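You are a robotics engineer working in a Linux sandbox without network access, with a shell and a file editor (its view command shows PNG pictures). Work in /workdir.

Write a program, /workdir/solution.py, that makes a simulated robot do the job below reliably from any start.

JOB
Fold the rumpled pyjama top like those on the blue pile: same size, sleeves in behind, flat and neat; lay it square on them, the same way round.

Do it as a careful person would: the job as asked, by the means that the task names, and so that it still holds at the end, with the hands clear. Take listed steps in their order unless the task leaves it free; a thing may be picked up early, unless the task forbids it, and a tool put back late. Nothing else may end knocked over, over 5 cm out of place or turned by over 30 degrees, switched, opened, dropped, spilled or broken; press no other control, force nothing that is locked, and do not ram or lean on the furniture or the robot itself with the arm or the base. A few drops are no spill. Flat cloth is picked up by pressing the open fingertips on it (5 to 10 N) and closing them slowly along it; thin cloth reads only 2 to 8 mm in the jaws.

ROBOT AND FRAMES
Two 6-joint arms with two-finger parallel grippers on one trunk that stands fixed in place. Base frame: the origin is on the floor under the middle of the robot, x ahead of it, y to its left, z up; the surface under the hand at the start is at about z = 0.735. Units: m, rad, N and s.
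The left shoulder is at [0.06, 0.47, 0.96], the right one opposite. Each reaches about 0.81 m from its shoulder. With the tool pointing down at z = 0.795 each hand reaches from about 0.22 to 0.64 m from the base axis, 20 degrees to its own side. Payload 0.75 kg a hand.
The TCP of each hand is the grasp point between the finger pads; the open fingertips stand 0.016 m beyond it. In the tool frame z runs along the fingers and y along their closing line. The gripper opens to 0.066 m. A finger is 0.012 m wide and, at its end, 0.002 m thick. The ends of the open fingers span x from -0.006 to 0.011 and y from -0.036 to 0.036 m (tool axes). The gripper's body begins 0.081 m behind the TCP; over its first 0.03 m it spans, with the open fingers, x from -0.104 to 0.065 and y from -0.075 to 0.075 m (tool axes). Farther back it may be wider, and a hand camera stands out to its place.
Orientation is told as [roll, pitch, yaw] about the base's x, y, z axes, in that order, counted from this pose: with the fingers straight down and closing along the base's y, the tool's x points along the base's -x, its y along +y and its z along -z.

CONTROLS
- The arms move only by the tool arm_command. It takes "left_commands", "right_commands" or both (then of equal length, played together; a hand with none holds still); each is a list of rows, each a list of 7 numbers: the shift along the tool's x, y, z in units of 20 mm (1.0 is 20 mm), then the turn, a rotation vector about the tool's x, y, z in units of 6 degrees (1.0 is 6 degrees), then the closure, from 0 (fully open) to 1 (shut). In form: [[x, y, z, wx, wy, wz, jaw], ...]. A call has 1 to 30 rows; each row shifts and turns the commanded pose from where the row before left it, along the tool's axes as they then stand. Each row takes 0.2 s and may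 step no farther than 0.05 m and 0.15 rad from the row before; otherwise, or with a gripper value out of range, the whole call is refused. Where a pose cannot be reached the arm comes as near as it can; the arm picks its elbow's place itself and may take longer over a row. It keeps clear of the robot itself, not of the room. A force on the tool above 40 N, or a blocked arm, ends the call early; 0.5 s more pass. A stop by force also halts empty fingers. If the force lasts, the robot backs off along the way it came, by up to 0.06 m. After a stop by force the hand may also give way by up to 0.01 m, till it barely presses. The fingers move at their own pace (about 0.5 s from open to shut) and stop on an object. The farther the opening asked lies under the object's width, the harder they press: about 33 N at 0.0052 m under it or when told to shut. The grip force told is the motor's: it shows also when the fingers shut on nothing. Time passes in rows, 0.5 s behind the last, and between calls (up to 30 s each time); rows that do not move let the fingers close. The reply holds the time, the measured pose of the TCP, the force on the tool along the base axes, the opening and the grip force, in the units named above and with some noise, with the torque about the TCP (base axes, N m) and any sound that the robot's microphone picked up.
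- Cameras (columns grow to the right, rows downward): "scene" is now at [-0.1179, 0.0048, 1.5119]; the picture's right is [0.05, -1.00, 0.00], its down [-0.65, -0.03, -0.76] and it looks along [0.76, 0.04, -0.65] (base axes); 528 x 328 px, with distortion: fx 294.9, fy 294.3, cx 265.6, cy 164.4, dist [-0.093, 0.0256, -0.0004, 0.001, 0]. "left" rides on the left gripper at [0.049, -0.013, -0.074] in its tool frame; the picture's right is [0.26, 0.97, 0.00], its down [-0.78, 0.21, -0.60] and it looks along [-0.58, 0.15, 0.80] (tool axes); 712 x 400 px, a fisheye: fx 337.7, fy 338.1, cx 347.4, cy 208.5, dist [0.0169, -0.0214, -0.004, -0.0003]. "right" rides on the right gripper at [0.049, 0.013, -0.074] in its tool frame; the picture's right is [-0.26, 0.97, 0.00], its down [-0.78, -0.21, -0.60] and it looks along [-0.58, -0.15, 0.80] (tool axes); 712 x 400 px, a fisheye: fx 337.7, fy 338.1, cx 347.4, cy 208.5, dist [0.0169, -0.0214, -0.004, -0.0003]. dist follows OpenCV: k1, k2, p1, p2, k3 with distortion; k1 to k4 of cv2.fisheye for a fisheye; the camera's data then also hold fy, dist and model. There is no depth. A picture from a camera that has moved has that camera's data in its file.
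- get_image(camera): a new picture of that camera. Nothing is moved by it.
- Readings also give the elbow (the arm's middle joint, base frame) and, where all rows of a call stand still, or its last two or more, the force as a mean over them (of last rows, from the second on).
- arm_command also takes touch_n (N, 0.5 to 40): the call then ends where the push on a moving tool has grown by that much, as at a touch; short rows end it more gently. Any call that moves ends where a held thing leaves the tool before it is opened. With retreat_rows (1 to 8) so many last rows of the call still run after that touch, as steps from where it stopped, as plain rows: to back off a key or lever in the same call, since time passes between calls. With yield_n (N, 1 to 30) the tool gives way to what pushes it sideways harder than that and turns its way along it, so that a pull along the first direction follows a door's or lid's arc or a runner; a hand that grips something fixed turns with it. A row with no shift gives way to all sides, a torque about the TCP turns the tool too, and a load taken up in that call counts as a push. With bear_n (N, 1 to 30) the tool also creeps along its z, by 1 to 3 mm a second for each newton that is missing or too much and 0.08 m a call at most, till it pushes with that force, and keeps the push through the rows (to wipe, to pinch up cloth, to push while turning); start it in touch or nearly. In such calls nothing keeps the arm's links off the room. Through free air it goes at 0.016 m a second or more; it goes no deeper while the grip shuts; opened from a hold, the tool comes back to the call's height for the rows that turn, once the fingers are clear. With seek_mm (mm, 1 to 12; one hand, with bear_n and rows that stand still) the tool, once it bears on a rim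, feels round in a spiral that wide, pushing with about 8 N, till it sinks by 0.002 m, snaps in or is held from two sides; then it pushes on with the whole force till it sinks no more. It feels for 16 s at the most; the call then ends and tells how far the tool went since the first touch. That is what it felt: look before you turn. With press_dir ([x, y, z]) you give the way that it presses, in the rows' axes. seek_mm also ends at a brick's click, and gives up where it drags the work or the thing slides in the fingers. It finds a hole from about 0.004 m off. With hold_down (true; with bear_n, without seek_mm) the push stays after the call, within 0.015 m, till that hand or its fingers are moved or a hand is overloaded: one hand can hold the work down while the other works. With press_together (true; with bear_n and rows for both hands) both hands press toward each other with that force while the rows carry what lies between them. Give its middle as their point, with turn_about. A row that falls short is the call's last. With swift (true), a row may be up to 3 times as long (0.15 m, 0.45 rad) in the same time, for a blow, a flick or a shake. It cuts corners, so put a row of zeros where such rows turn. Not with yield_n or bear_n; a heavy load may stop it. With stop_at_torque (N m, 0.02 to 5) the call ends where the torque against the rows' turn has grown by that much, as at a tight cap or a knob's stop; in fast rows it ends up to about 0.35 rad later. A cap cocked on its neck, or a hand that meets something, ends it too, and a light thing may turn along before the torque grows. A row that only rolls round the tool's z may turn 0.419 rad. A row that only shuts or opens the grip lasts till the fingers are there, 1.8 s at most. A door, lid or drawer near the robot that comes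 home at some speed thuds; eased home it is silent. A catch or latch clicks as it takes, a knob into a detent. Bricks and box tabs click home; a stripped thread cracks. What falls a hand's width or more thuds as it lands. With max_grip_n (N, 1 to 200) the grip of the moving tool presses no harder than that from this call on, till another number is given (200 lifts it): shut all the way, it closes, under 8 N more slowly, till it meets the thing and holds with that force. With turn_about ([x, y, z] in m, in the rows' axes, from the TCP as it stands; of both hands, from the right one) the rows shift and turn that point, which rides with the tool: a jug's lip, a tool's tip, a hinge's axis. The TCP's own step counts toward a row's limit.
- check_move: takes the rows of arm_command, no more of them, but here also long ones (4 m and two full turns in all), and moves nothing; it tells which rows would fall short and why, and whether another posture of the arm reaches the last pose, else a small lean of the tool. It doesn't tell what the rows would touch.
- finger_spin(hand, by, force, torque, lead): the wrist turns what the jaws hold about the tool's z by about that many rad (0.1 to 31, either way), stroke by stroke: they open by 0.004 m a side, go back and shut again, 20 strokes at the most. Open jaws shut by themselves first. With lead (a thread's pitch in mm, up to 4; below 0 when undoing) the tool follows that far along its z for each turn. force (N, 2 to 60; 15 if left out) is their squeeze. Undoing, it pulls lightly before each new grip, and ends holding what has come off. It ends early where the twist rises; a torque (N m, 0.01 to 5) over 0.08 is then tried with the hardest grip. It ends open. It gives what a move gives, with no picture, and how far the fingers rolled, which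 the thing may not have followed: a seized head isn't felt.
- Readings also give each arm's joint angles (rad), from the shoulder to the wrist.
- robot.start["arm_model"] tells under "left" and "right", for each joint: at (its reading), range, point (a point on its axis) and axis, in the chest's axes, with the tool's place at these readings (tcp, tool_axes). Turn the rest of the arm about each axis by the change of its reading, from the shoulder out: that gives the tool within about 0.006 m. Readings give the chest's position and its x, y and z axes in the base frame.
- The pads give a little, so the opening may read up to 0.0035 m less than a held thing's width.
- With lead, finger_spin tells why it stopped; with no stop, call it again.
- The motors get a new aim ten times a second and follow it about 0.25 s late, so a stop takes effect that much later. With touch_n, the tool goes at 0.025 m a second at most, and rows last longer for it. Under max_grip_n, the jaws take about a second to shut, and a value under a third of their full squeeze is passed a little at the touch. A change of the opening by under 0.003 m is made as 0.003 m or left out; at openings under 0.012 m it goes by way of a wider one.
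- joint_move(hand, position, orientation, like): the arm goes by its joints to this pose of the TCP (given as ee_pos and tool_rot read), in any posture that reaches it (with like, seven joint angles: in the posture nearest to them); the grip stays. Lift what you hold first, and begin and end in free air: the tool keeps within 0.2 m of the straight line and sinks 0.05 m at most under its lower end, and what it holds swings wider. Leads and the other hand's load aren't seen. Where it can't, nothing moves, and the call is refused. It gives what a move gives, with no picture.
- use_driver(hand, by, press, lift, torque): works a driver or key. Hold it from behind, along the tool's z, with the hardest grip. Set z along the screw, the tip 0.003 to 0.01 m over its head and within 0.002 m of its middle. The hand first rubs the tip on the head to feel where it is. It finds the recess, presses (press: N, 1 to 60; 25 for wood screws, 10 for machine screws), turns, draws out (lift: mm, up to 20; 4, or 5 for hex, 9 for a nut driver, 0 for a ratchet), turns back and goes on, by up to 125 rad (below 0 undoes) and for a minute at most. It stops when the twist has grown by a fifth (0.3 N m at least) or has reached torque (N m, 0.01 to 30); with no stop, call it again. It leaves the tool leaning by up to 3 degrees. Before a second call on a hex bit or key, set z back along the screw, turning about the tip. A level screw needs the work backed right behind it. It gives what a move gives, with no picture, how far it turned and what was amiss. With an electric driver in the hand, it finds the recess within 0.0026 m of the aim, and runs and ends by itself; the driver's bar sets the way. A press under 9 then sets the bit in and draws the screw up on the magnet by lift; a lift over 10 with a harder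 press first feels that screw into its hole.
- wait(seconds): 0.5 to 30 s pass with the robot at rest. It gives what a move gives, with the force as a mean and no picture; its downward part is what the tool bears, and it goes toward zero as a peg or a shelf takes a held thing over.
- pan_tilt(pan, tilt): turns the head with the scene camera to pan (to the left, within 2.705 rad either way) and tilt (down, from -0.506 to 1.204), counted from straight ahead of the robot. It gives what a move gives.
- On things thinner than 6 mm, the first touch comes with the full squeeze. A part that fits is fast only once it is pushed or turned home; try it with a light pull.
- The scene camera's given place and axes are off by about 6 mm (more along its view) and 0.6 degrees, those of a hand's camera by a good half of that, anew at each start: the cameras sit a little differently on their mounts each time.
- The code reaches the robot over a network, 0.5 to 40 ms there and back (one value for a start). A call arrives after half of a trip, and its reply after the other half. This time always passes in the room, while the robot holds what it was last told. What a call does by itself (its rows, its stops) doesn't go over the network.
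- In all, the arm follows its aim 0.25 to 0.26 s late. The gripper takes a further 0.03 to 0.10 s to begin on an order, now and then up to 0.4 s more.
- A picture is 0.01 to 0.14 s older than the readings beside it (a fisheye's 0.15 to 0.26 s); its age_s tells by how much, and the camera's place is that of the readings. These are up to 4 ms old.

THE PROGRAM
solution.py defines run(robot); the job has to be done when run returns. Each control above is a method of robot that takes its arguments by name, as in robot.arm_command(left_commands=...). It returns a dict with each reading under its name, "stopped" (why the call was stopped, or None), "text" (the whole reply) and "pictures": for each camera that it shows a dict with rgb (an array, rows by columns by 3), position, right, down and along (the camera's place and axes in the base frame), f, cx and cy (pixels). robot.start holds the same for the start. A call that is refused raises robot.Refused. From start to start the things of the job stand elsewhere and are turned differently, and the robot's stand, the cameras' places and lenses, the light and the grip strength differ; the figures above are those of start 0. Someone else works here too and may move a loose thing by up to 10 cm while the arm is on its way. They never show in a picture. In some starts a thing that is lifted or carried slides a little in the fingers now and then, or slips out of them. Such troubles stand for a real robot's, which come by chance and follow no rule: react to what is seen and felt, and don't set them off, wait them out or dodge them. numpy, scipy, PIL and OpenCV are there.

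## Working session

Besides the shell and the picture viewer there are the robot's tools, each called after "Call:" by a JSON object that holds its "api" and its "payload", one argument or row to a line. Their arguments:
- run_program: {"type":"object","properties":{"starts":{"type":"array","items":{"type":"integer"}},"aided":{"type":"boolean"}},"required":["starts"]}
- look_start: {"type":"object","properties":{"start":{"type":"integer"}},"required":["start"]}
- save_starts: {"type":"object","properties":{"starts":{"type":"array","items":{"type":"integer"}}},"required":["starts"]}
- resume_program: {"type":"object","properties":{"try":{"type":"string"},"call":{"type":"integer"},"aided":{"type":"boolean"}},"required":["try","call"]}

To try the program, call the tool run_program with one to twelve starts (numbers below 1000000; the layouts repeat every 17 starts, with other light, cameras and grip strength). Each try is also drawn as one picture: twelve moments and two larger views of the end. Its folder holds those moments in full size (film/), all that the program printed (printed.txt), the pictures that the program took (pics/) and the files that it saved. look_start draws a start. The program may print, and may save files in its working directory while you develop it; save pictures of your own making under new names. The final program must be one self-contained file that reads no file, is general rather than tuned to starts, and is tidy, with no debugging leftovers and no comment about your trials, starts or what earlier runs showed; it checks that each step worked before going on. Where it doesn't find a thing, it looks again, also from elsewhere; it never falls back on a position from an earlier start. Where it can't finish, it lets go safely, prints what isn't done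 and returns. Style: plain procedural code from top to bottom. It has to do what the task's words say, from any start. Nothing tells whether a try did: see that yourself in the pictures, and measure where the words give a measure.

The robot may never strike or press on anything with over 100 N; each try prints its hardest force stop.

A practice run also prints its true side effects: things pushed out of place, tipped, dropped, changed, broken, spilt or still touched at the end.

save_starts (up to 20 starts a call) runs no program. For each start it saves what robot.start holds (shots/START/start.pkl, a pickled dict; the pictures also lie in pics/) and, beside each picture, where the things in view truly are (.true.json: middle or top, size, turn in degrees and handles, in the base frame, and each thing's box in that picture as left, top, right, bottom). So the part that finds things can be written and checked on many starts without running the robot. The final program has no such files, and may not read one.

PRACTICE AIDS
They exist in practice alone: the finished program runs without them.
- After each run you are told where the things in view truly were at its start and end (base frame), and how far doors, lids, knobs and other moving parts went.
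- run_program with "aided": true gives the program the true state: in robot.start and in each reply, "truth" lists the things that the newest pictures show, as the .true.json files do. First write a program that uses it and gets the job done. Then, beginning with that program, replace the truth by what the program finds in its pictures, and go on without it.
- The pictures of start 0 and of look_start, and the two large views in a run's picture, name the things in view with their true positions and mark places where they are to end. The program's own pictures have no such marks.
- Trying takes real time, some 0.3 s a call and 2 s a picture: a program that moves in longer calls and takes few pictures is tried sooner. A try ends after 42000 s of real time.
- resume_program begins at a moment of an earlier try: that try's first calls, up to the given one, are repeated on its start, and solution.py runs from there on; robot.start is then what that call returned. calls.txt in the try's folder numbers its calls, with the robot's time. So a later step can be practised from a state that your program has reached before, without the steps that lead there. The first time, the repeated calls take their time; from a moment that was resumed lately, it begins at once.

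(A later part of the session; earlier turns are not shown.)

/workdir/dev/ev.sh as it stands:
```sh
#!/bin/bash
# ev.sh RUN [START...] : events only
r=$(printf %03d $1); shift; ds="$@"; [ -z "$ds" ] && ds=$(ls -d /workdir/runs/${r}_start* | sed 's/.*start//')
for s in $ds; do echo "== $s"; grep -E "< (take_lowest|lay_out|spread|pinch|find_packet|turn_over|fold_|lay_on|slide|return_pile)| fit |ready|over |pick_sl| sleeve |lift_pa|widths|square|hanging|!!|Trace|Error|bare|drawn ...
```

```bash
cd /workdir/dev; cat e.sh; cat hooks.py; nproc; free -g
```

```text
#!/bin/bash
W=150 /workdir/dev/ev.sh "$@" | sed -E 's/([0-9]\.[0-9]{3})[0-9]+/\1/g; s/\|([0-9]* (fit|find_packet|square))/\n  \1/g; s/(fit 0\.[12][0-9] [^|]{0,22})[^|]*/\1/g' | cut -c1-${C:-260}


# ======== dev hooks
import time as _time, pickle as _pickle
_LOG = open('log.txt', 'w')
_T0 = _time.time()
np.set_printoptions(precision=3, suppress=True, linewidth=220)
def note(*a):
    print(f"{state['reading']['t']:6.1f} {_time.time()-_T0:5.0f}", *a, file=_LOG, flush=True)
def _short(v):
    if isinstance(v, np.ndarray): return str(v) if v.size < 10 else f'<{v.shape}>'
    if isinstance(v, dict): return '<pic>' if 'rgb' in v else '{' + ', '.join(f'{k}:{_short(x)}' for k, x in v.items()) + '}'
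    if isinstance(v, (list, tuple)): return '(' + ', '.join(_short(x) for x in v[:8]) + ')'
    if isinstance(v, (float, np.floating)): return f'{v:.3f}'
    return str(v)
def _trace(name):
    f = globals()[name]
    def g(*a, **k):
        r = f(*a, **k)
        note('<', name, _short(a)[:150], '->', _short(r)[:400])
        return r
    globals()[name] = g
class _Spy:
    def __init__(self, robot): self.robot, self.start, self.Refused, self.n = robot, robot.start, robot.Refused, 0
    def __getattr__(self, name):
        def call(**k):
            r = getattr(self.robot, name)(**k); self.n += 1
            if name == 'get_image':
                T = [t for t in r.get('truth', []) if 'rumpled py' in t['name']]
                if T: state['truth'] = T[0]
                P = [t for t in r.get('truth', []) if t['name'].startswith('folded py')]
                if P: state['true_pile'] = P
                import glob, os
                last = sorted(glob.glob('pics/*' + k['camera'] + '.png'))[-1:]
                note(f'  #{self.n} pic', [os.path.basename(x)[:-4] for x in last], *([T[0].get('own_corners'), T[0].get('neck'), T[0].get('lies_open')] if T else []), *(['pile'] + [(*t['centre'], t['yaw'] + 90) for t in P] if k['camera'] == 'scene' else []))
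            elif name == 'arm_command':
                s = ''
                for h in HANDS:
                    if h + '_commands' in k:
                        p = np.array(r[h + '_ee_pos'])
                        s += f" {h[0]}{p} e{np.round((p - state['aim'][h][0]) * 1000)} F{np.round(r[h + '_contact_force'])} w{r[h + '_width'] * 1000:.1f} q4={r[h + '_joint angles'][4]:.1f}"
                extra = [l for l in r['text'].split('\n') if not l.startswith(('left_', 'right_', 'chest', 'head', 't:', 'left joints', 'right joints', 'stops so'))]
                state['reading'] = r
                note(f'  #{self.n}', len(next(v for q, v in k.items() if 'commands' in q)), s, *(['!!'] + extra if extra else []))
            return r
        return call
_run = run
def run(robot):
    for n in TRACE: _trace(n)
    try:
        _run(_Spy(robot))
    except Exception:
        import traceback
        note(traceback.format_exc()); print('EXC', traceback.format_exc().splitlines()[-1][:150])
    finally:
        _pickle.dump({k: v for k, v in state.items() if k != 'robot'}, open('state.pkl', 'wb'))
2
               total        used        free      shared  buff/cache   available
Mem:               3           0           3           0           0           3
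Swap:              0           0           0
```

```bash
cd /workdir/dev; C=200 ./e.sh 040 46 | tail -60; cat fv.py sw.py xr.py x14.py
```

```text
== 46

# fv.py RUN START... : stacking stage: packet survey, grips, hang, laid, result (scene + hand)
exec(open('/workdir/dev/tst.py').read())
ims=[]; r=int(sys.argv[1])
def br(im): return np.clip(im*min(2.4,205/np.percentile(im,85)),0,255).astype(np.uint8)
for s in sys.argv[2:]:
    run=f'/workdir/runs/{r:03d}_start{s}'; st=pickle.load(open(run+'/state.pkl','rb')); L=open(run+'/log.txt').read().split('\n'); P=[]; strip=pk=None
    for i,l in enumerate(L):
        m=re.search(r"^ *([\d.]+).*pic \['(\w+)'\]",l)
        if m: P.append((i,m.group(2),float(m.group(1))))
    def ld(n): return remounted(load(f'{run}/pics/{n}.png'),st['mount']) if 'scene' in n else load(f'{run}/pics/{n}.png')
    e=st['edge']-0.25
    for i,l in enumerate(L):
        before=[p for p in P if p[0]<i and 'scene' in p[1]]
        if ' widths ' in l: strip=before[-1]
        if '< find_packet' in l: pk=before[-1]
        if re.search(r'\d square ',l):
            hand=[p for p in P if p[0]>i][0]
            a=top_view(ld(strip[1]),x=(0.26+e,0.54+e),y=(-0.30+e,0.21+e),cell=0.00125).transpose(1,0,2)[::-1]
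            b=top_view(ld(pk[1]),z=0.748,x=(0.28+e,0.586+e),y=(-0.27,-0.01),cell=0.00075)
            c=top_view(ld(before[-1][1]),z=0.787,x=(0.245+e,0.551+e),y=(-0.03,0.24),cell=0.00075)
            d=br(ld(hand[1])['rgb'])[:,130:560]
            row=np.hstack([x[:400] for x in (a,b,c,d)]).copy(); cv2.putText(row,f'{s} t{hand[2]:.0f}',(3,12),0,0.45,(255,0,0)); ims.append(row)
sheet(ims,1)
# sw.py RUN:START... : side fold: before, at the end of the fold, after
exec(open('/workdir/dev/tst.py').read())
def note(*a): pass
ims=[]
for arg in sys.argv[1:]:
    r,s=arg.split(':'); run=f'/workdir/runs/{int(r):03d}_start{s}'; st=pickle.load(open(run+'/state.pkl','rb')); L=open(run+'/log.txt').read().split('\n'); P=[]
    state.update(st); state['stacked']=False
    for i,l in enumerate(L):
        m=re.search(r"^ *([\d.]+).*pic \['(\w+_scene)'\]",l)
        if m: P.append((i,m.group(2),float(m.group(1))))
    e=st['edge']-0.25
    for i,l in enumerate(L):
        m=re.search(r"^ *[\d.]+ +\d+ pile .*array\(\[(.*)\]\).*float64\((.*)\)",l)
        if m: state['pile']=dict(centre=np.array([float(x) for x in m.group(1).split(',')]),angle=float(m.group(2)))
        if '< fold_side' in l and 'True' in l[-8:]:
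            k=max(j for j,p in enumerate(P) if p[0]<i)
            pics=[remounted(load(f'{run}/pics/{P[j][1]}.png'),st['mount']) for j in (k-1,k,k+1)]
            v0,v2=view_of(pics[0]),view_of(pics[2]); fit=fit_top(v0['mask'],(NEAR,),COLLAR_RIGHT)
            m1=cloth_map(pics[1],TABLE_Z+0.012)[0]&(np.abs(in_top(fit,MAP_XY)[...,0])<0.16)
            spots=on_top(fit,[(0,-w) for w in (0.05,0.1,0.15,0.21,0.27,0.33,0.39)]); out=fit['angle']+np.pi/2
            W=lambda m,a: np.array([way_out(m,p,a) for p in spots])*1000
            print(arg,P[k][2],'near0',W(v0['mask'],out+np.pi).round(),'dnear',(W(v2['mask'],out+np.pi)-W(v0['mask'],out+np.pi)).round(),'\n    far0',W(v0['mask'],out).round(),'far1',W(m1,out).round(),'far2',W(v2['mask'],out).round())
            ims.append(np.vstack([top_view(p,x=(0.25+e,(0.63 if j==0 else 0.56)+e),y=(-0.32+e,0.22+e),cell=0.0018)[:,:300] for j,p in enumerate(pics)]))
sheet(ims,5)


def resume(robot, src=None, jaws=(0.0, 0.0)):
    state.clear()
    try:
        state.update(_pickle.load(open(f'/workdir/runs/{src}/state.pkl', 'rb')))
    except Exception as e:
        print('no state', e)
        state.update(cast={}, edge=0.25)
    state.update(robot=robot, reading=robot.start, aim={}, ways={h: np.zeros(2) for h in HANDS}, jaw=dict(zip(HANDS, jaws)))
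    state.setdefault('home', None); state.setdefault('stacked', False)
    state.pop('head', None)
    for hand in HANDS:
        aim_as_measured(hand)
    if not state['cast']:
        for c in ('scene',) + HANDS: learn_table_colour(picture(c))
def corners():
    table_picture()
    return np.array(state['truth']['own_corners'])[:, :2]
def away(hands=HANDS):
    follow({h: (place(h) + 0.1 * UP, angles_of(h)) for h in hands}, {h: (np.array([0.36, SIDE[h] * 0.36, 1.02]), tilted(0.2), 0.0) for h in hands})
def carry(goals, height):
    """fingertips to the spots at that height, keeping the tool's yaw"""
    leg = {}
    for h, spot in goals.items():
        closing = heading(tool_axes(h, *state['aim'][h])[:, 1])
        ang = pinch_angles(h, spot, closing, angles_of(h)[2])
        if ang is None: ang = angles_of(h)
        leg[h] = (over(h, spot, ang, height), ang)
    return leg


def run(robot):
    resume(robot, V['src'])
    state.update(stacked=False, home=None, pile=dict(centre=np.array([0.384, 0.092]), angle=0.0))
    if not stack(np.pi): return
    note('OK', lies_square())grep: /workdir/runs/032_start46/log.txt: No such file or directory
```

```bash
cd /workdir/dev; C=200 ./e.sh 40 46 | head -50; grep -n "lift_packet\|!!" ../runs/040_start46/log.txt | cut -c1-330 | head -30; python3 fv.py 40 36 43 46
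```

```text
== 46
25 tl=0.276|40 tl=0.438|44 hanging 0.319 0.218|46 hanging 0.330 0.225|56 lay_out=right
  56 fit 0.49 [0.445 -0.113] -43 [1.016 0.99 ] hem-1:0.0 hem1:0.0 sid-1:0.1 sid1:0.7 sle-1:0.4|76 draw_over=None
  79 fit 0.64 [0.349 -0.252] -98 [1.007 0.997] sho-1:0.8 sid-1:0.5 sle1:0.9|99 draw_over=None
  103 fit 0.83 [0.366 -0.253] -90 [0.986 1. ] hem-1:0.9 sid1:0.9 sle1:0.5
  123 fit 0.99 [0.389 -0.251] -91 [1.019 0.999] hem1:0.9|123 widths [0.176 0.182 0.18 0.186 0.168]|136 drawn [-0.009 0.159] {'left': array([0.448, -0.036]), 'right': array([0.321, -0.043])}
  146 find_packet={centre:[0.385 0.014], angle:-1.570, size:[0.212 0.198], fill:0.968}|151 bare 0 1323
  161 find_packet={centre:[0.433 -0.138], angle:3.139, size:[0.219 0.192], fill:0.966}|164 bare 33 1484
  173 find_packet={centre:[0.433 -0.138], angle:3.139, size:[0.219 0.192], fill:0.965}|192 pinch=F|192 lift_packet=None
  196 find_packet={centre:[0.446 -0.14 ], angle:3.069, size:[0.219 0.192], fill:0.953}|204 !! stopped in row 9 (left hand): the force on the tool passed its limit at 40 N (the readings are from after 
  243 square [-0.013 0.032] 0.0 [[-6, -10, -4, -2, -2, 2, 2], [0, 8, 10, 12, 13, 14, 13], [-1, -91, -76, -5, -3, -5, -3], [21, 20, 20, 16, 10, 2, 1]]|278 bare 40 1259|286 return_pile=T|307 tl=0.171|32
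  338 fit 0.34 [0.376 -0.133] -44 [1.017 1.006] hem-1:0.0 hem1:0.0 sid-1:0.0 sid1:0.2 sle-1:0.1 sle1:0.9|349 hanging 0.281 0.143|358 lay_out=right
  358 fit 0.23 [0.475 -0.183] -60 [0.|369 hanging 0.329 0.271|379 lay_out=right
  379 fit 0.38 [0.363 -0.155] -47 [1.014 1.049] hem-1:0.0 hem1:0.0 sid-1:0.0 sid1:0.4 sle-1:0.0|398 draw_over=None
  403 fit 0.37 [0.337 -0.25 ] -93 [0.995 0.996] hem-1:0.0 hem1:0.0 sho-1:0.5 sid-1:0.7 sid1:0.0 sle1:0.2|403 return_pile=T|
185: 192.9  1736 < lift_packet ({pic:<pic>, mask:<(380, 581)>, print:<(380, 581)>, hidden:<(380, 581)>, z:0.743}, {centre:[ 0.433 -0.138], angle:3.139, size:[0.219 0.192], fill:0.96 -> None
197: 204.7  1784   #129 15  l[ 0.363 -0.057  0.756] e[-31.   2.   6.] F[-5.  7.  5.] w46.2 q4=-0.1 r[ 0.352 -0.214  0.756] e[-33.   0.   6.] F[-0. -0. -1.] w39.4 q4=-0.3 !! stopped in row 9 (left hand): the force on the tool passed its limit at 40 N (the readings are from after the stop); the commanded pose is now the measured o
213: 220.4  2060 < lift_packet ({pic:<pic>, mask:<(380, 581)>, print:<(380, 581)>, hidden:<(380, 581)>, z:0.743}, {centre:[ 0.446 -0.14 ], angle:3.069, size:[0.219 0.192], fill:0.95 -> {left:{spot:[ 0.404 -0.069], yaw:1.499, lean:[ 0.191 -0.134], out:[-0.997  0.072], dip:0.200, opening:0.066, cost:0.014, inner:[ 0.405 -0.064], s
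(1600, 1362, 3)
```

View /workdir/pics/a.png

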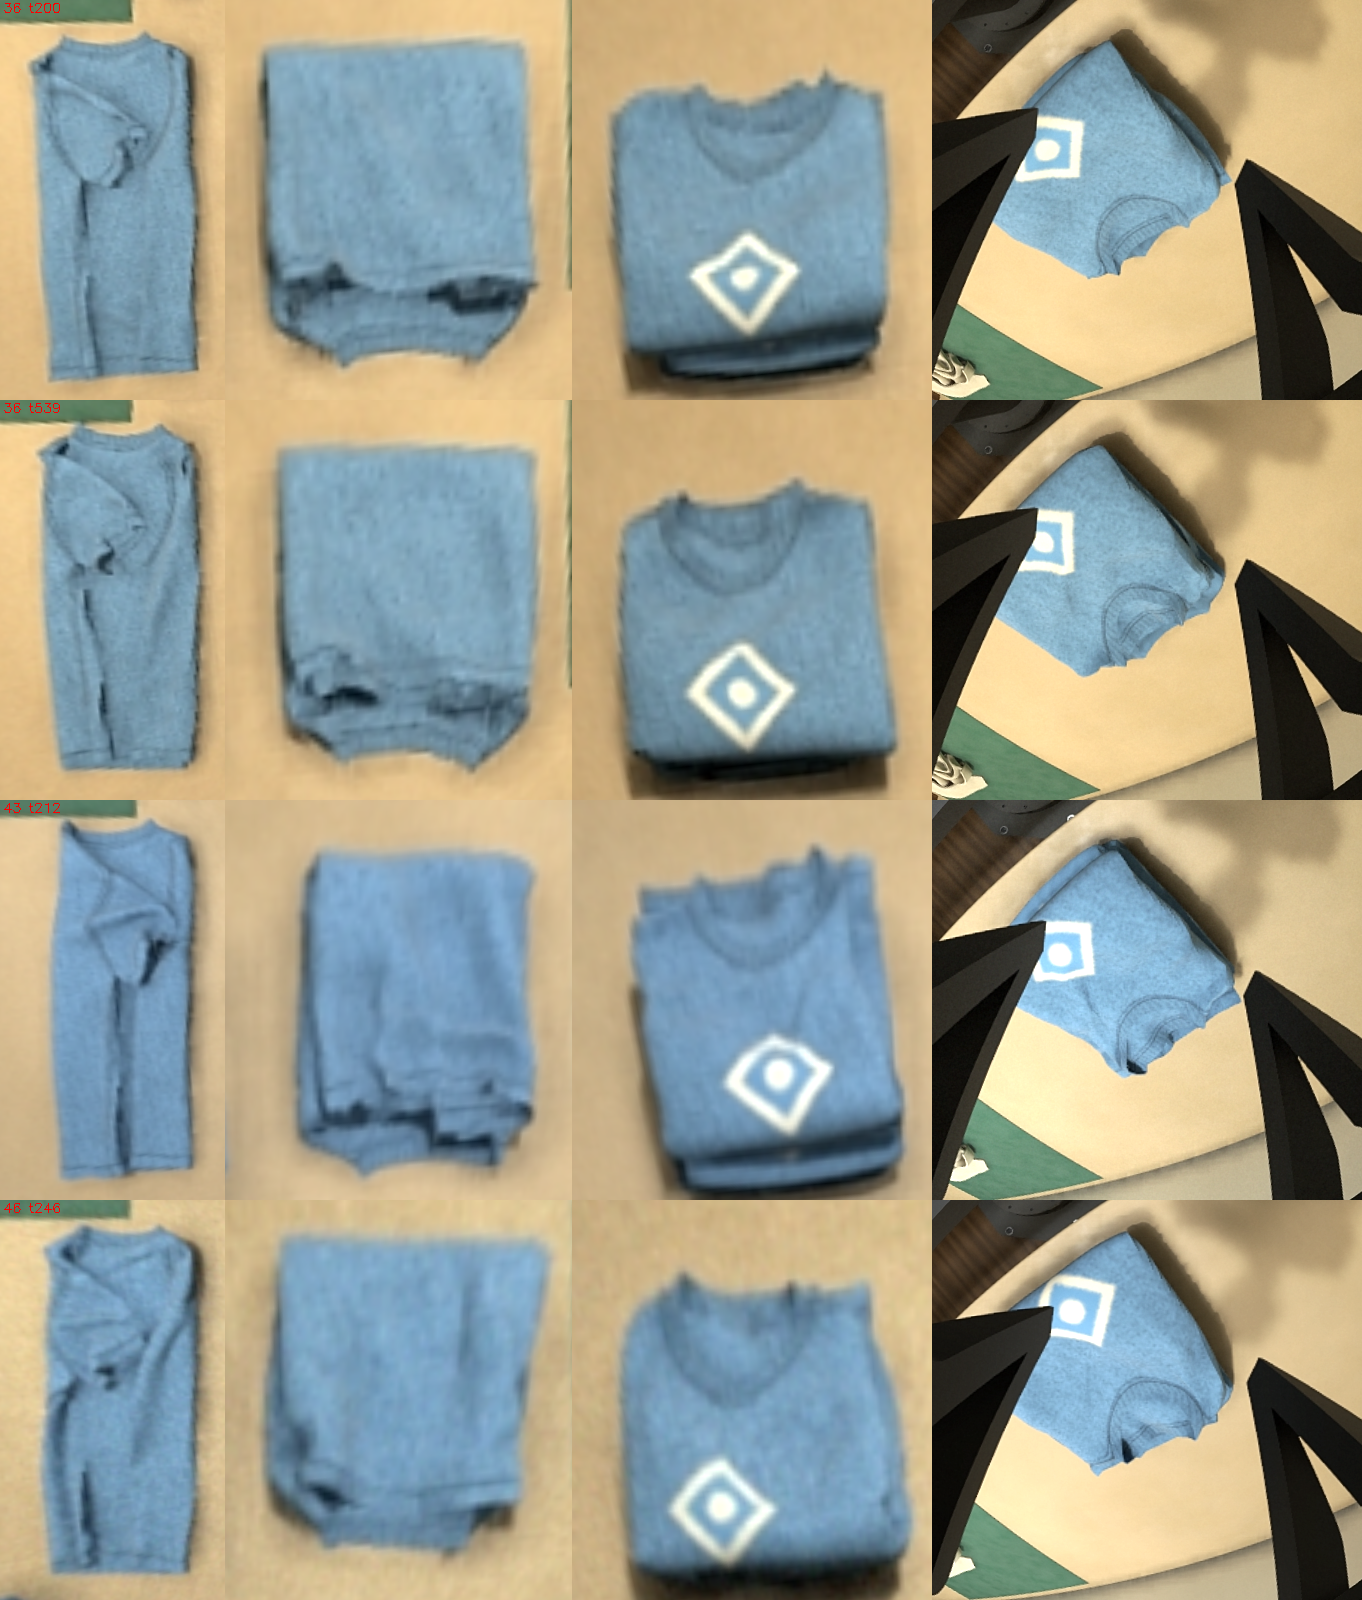

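```bash
cd /workdir/dev; C=230 ./e.sh 40 | grep -v "find_packet\|square" | cut -c1-230 | head -90
```

```text
== 36
25 tl=0.256|40 tl=0.400|44 hanging 0.331 0.201|46 hanging 0.331 0.199|55 lay_out=right
  55 fit 0.49 [0.429 -0.152] -46 [1.017 0.98 ] hem-1:0.0 hem1:0.0 sid-1:0.1 sid1:0.7 sle-1:0.3|73 draw_over=None
  76 fit 0.70 [0.367 -0.258] -89 [1.007 0.97 ] hem-1:0.6 nec-1:0.4 sid1:0.9 sle1:0.2|95 draw_over=None
  99 fit 0.86 [0.375 -0.244] -87 [1.014 0.975] hem-1:0.8 hem1:0.9 sid1:0.9 sle1:0.9
  120 fit 0.80 [0.407 -0.242] -87 [1.019 0.982]|120 widths [0.19 0.187 0.188 0.184 0.178]|133 drawn [0.01 0.152] {'left': array([0.489, -0.023]), 'right': array([0.357, -0.039])}
  286 fit 0.27 [0.317 -0.151] -57 [1.|299 hanging 0.271 0.258|309 lay_out=left
  309 fit 0.31 [0.36 -0.292] -92 [1.011 0.969] hem1:0.8 nec-1:0.0 nec1:0.0 sho-1:0.0 sho1:0.0 sid-1:0.7 sid1:0.7 sle-1:0.0 sle1:0.0|321 hanging 0.299 0.289|330 lay_out=left
  330 fit 0.25 [0.395 -0.232] -73 [1.|341 hanging 0.359 0.290|352 lay_out=right
  352 fit 0.37 [0.438 -0.153] -42 [1.003 0.959] hem-1:0.0 hem1:0.0 nec-1:0.3 sho-1:0.2 sid-1:0.0 sid1:0.7 sle-1:0.2|370 draw_over=None
  373 fit 0.76 [0.359 -0.267] -95 [1.017 0.98 ] hem-1:0.9 nec-1:0.5 sho-1:0.8 sle1:0.8|393 draw_over=None
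  397 fit 0.95 [0.369 -0.25 ] -91 [1.002 0.988] sle1:0.9|416 draw_over=None
  419 fit 0.91 [0.37 -0.257] -89 [1.008 0.99 ] sle1:0.8
  440 fit 0.82 [0.391 -0.254] -89 [1.019 0.988] hem1:0.9|440 widths [0.184 0.19 0.188 0.18 0.166]|454 drawn [0.005 0.153] {'left': array([0.463, -0.039]), 'right': array([0.339, -0.05 ])}
== 38
29 tl=0.253|44 tl=0.429|48 hanging 0.308 0.184|51 hanging 0.324 0.200|60 lay_out=right|69 spread=F|80 !! stopped in row 2 (left hand): the held thing left the tool; the commanded pose is now the measured one|94 tl=0.285|110 tl=0.4
== 39
28 tl=0.249|48 tl=0.431|52 hanging 0.311 0.202|54 hanging 0.332 0.226|63 lay_out=right
  63 fit 0.47 [0.4 -0.123] -47 [1.017 0.98 ] hem-1:0.0 hem1:0.0 sid-1:0.0 sid1:0.8 sle-1:0.2|81 draw_over=None
  84 fit 0.65 [0.374 -0.259] -99 [0.998 0.987] hem-1:0.8 sid-1:0.3 sle1:0.8|104 draw_over=None
  108 fit 0.83 [0.388 -0.26 ] -87 [1.019 0.997] hem1:0.7 sid1:0.9 sle1:0.8
  129 fit 0.70 [0.401 -0.256] -89 [1.018 0.985] hem-1:0.6 hem1:0.9|129 widths [0.194 0.192 0.188 0.184 0.172]|147 pinch=F|147 fold_hem_over=F
  151 fit 0.64 [0.399 -0.246] -88 [1.018 0.997] hem-1:0.7 hem1:0.0 sid1:0.9|151 widths [0.193 0.192 0.192 0.186 0.166]|171 draw_over=None
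  174 fit 0.73 [0.393 -0.25 ] -84 [0.982 0.953] hem1:0.5 nec-1:0.8 nec1:0.8 sho-1:0.8 sle1:0.4|194 draw_over=None
  197 fit 0.80 [0.403 -0.26 ] -81 [1.017 0.955] hem1:0.6 sle1:0.8|217 draw_over=None
  221 fit 0.74 [0.38 -0.226] -88 [1.013 0.974] hem-1:0.9 hem1:0.1 sle1:0.5|241 draw_over=None
  244 fit 0.58 [0.383 -0.256] -88 [1.019 0.956] hem1:0.8 nec-1:0.8 nec1:0.9 sle1:0.0|264 draw_over=None
  268 fit 0.69 [0.374 -0.248] -89 [1.018 0.977] hem1:0.5 sho-1:0.8 sle1:0.1|287 draw_over=None
  291 fit 0.69 [0.397 -0.25 ] -83 [1.012 0.944] hem1:0.6 sle1:0.0|311 draw_over=None|315 return_pile=T|
== 41
26 tl=0.227|42 tl=0.432|47 hanging 0.296 0.184|49 hanging 0.310 0.227|58 lay_out=right
  58 fit 0.55 [0.493 -0.112] -46 [1.002 1. ] hem-1:0.0 hem1:0.6 nec-1:0.8 sid-1:0.2 sid1:0.9 sle-1:0.3|78 draw_over=None
  81 fit 0.74 [0.408 -0.214] -97 [0.992 0.971] sid-1:0.6 sle1:0.7|102 draw_over=None
  106 fit 0.81 [0.408 -0.21 ] -84 [0.981 0.993] hem-1:0.9 sle1:0.5
  132 fit 0.75 [0.417 -0.21 ] -88 [1.008 0.993] hem1:0.5 sid1:0.8|132 widths [0.194 0.192 0.176 0.166 0.146]|135 pinch=F|135 fold_hem_over=F
  137 fit 0.75 [0.417 -0.21 ] -88 [1.009 0.993] hem1:0.5 sid1:0.8|137 widths [0.194 0.193 0.178 0.166 0.146]|139 pinch=F|139 fold_hem_over=F
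  141 fit 0.75 [0.417 -0.21 ] -88 [1.008 0.993] hem1:0.5 sid1:0.8|141 widths [0.194 0.192 0.176 0.166 0.146]|143 pinch=F|143 fold_hem_over=F|205 tl=0.282|223 tl=0.371|227 hanging 0.246 0.0|246 tl=0.403|250 hanging 0.239 0.040|265 
  302 fit 0.21 [0.4 -0.16] -95 [0.999|314 hanging 0.320 0.308|325 lay_out=left|333 spread=F|337 return_pile=T|
== 43
26 tl=0.267|41 tl=0.422|45 hanging 0.332 0.262|47 hanging 0.350 0.262|56 lay_out=right
  56 fit 0.55 [0.452 -0.133] -39 [0.995 0.966] hem-1:0.0 hem1:0.0 sid-1:0.2 sid1:0.8 sle-1:0.8|76 draw_over=None
  79 fit 0.65 [0.352 -0.286] -88 [0.998 0.965] hem-1:0.5 nec-1:0.4 sho-1:0.5 sho1:0.8 sid-1:0.9 sle1:0.0|100 draw_over=None
  103 fit 0.85 [0.359 -0.264] -90 [1.004 1.007] hem1:0.9 sid1:0.9 sle1:0.5
  130 fit 0.84 [0.386 -0.262] -90 [0.983 1.011] hem1:0.7 nec1:0.7|130 widths [0.164 0.17 0.17 0.164 0.16 ]|143 drawn [-0.003 0.156] {'left': array([0.452, -0.041]), 'right': array([0.338, -0.051])}
== 46
25 tl=0.276|40 tl=0.438|44 hanging 0.319 0.218|46 hanging 0.330 0.225|56 lay_out=right
  56 fit 0.49 [0.445 -0.113] -43 [1.016 0.99 ] hem-1:0.0 hem1:0.0 sid-1:0.1 sid1:0.7 sle-1:0.4|76 draw_over=None
  79 fit 0.64 [0.349 -0.252] -98 [1.007 0.997] sho-1:0.8 sid-1:0.5 sle1:0.9|99 draw_over=None
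  103 fit 0.83 [0.366 -0.253] -90 [0.986 1. ] hem-1:0.9 sid1:0.9 sle1:0.5
  123 fit 0.99 [0.389 -0.251] -91 [1.019 0.999] hem1:0.9|123 widths [0.176 0.182 0.18 0.186 0.168]|136 drawn [-0.009 0.159] {'left': array([0.448, -0.036]), 'right': array([0.321, -0.043])}
  338 fit 0.34 [0.376 -0.133] -44 [1.017 1.006] hem-1:0.0 hem1:0.0 sid-1:0.0 sid1:0.2 sle-1:0.1 sle1:0.9|349 hanging 0.281 0.143|358 lay_out=right
  358 fit 0.23 [0.475 -0.183] -60 [0.|369 hanging 0.329 0.271|379 lay_out=right
  379 fit 0.38 [0.363 -0.155] -47 [1.014 1.049] hem-1:0.0 hem1:0.0 sid-1:0.0 sid1:0.4 sle-1:0.0|398 draw_over=None
  403 fit 0.37 [0.337 -0.25 ] -93 [0.995 0.996] hem-1:0.0 hem1:0.0 sho-1:0.5 sid-1:0.7 sid1:0.0 sle1:0.2|403 return_pile=T|
```

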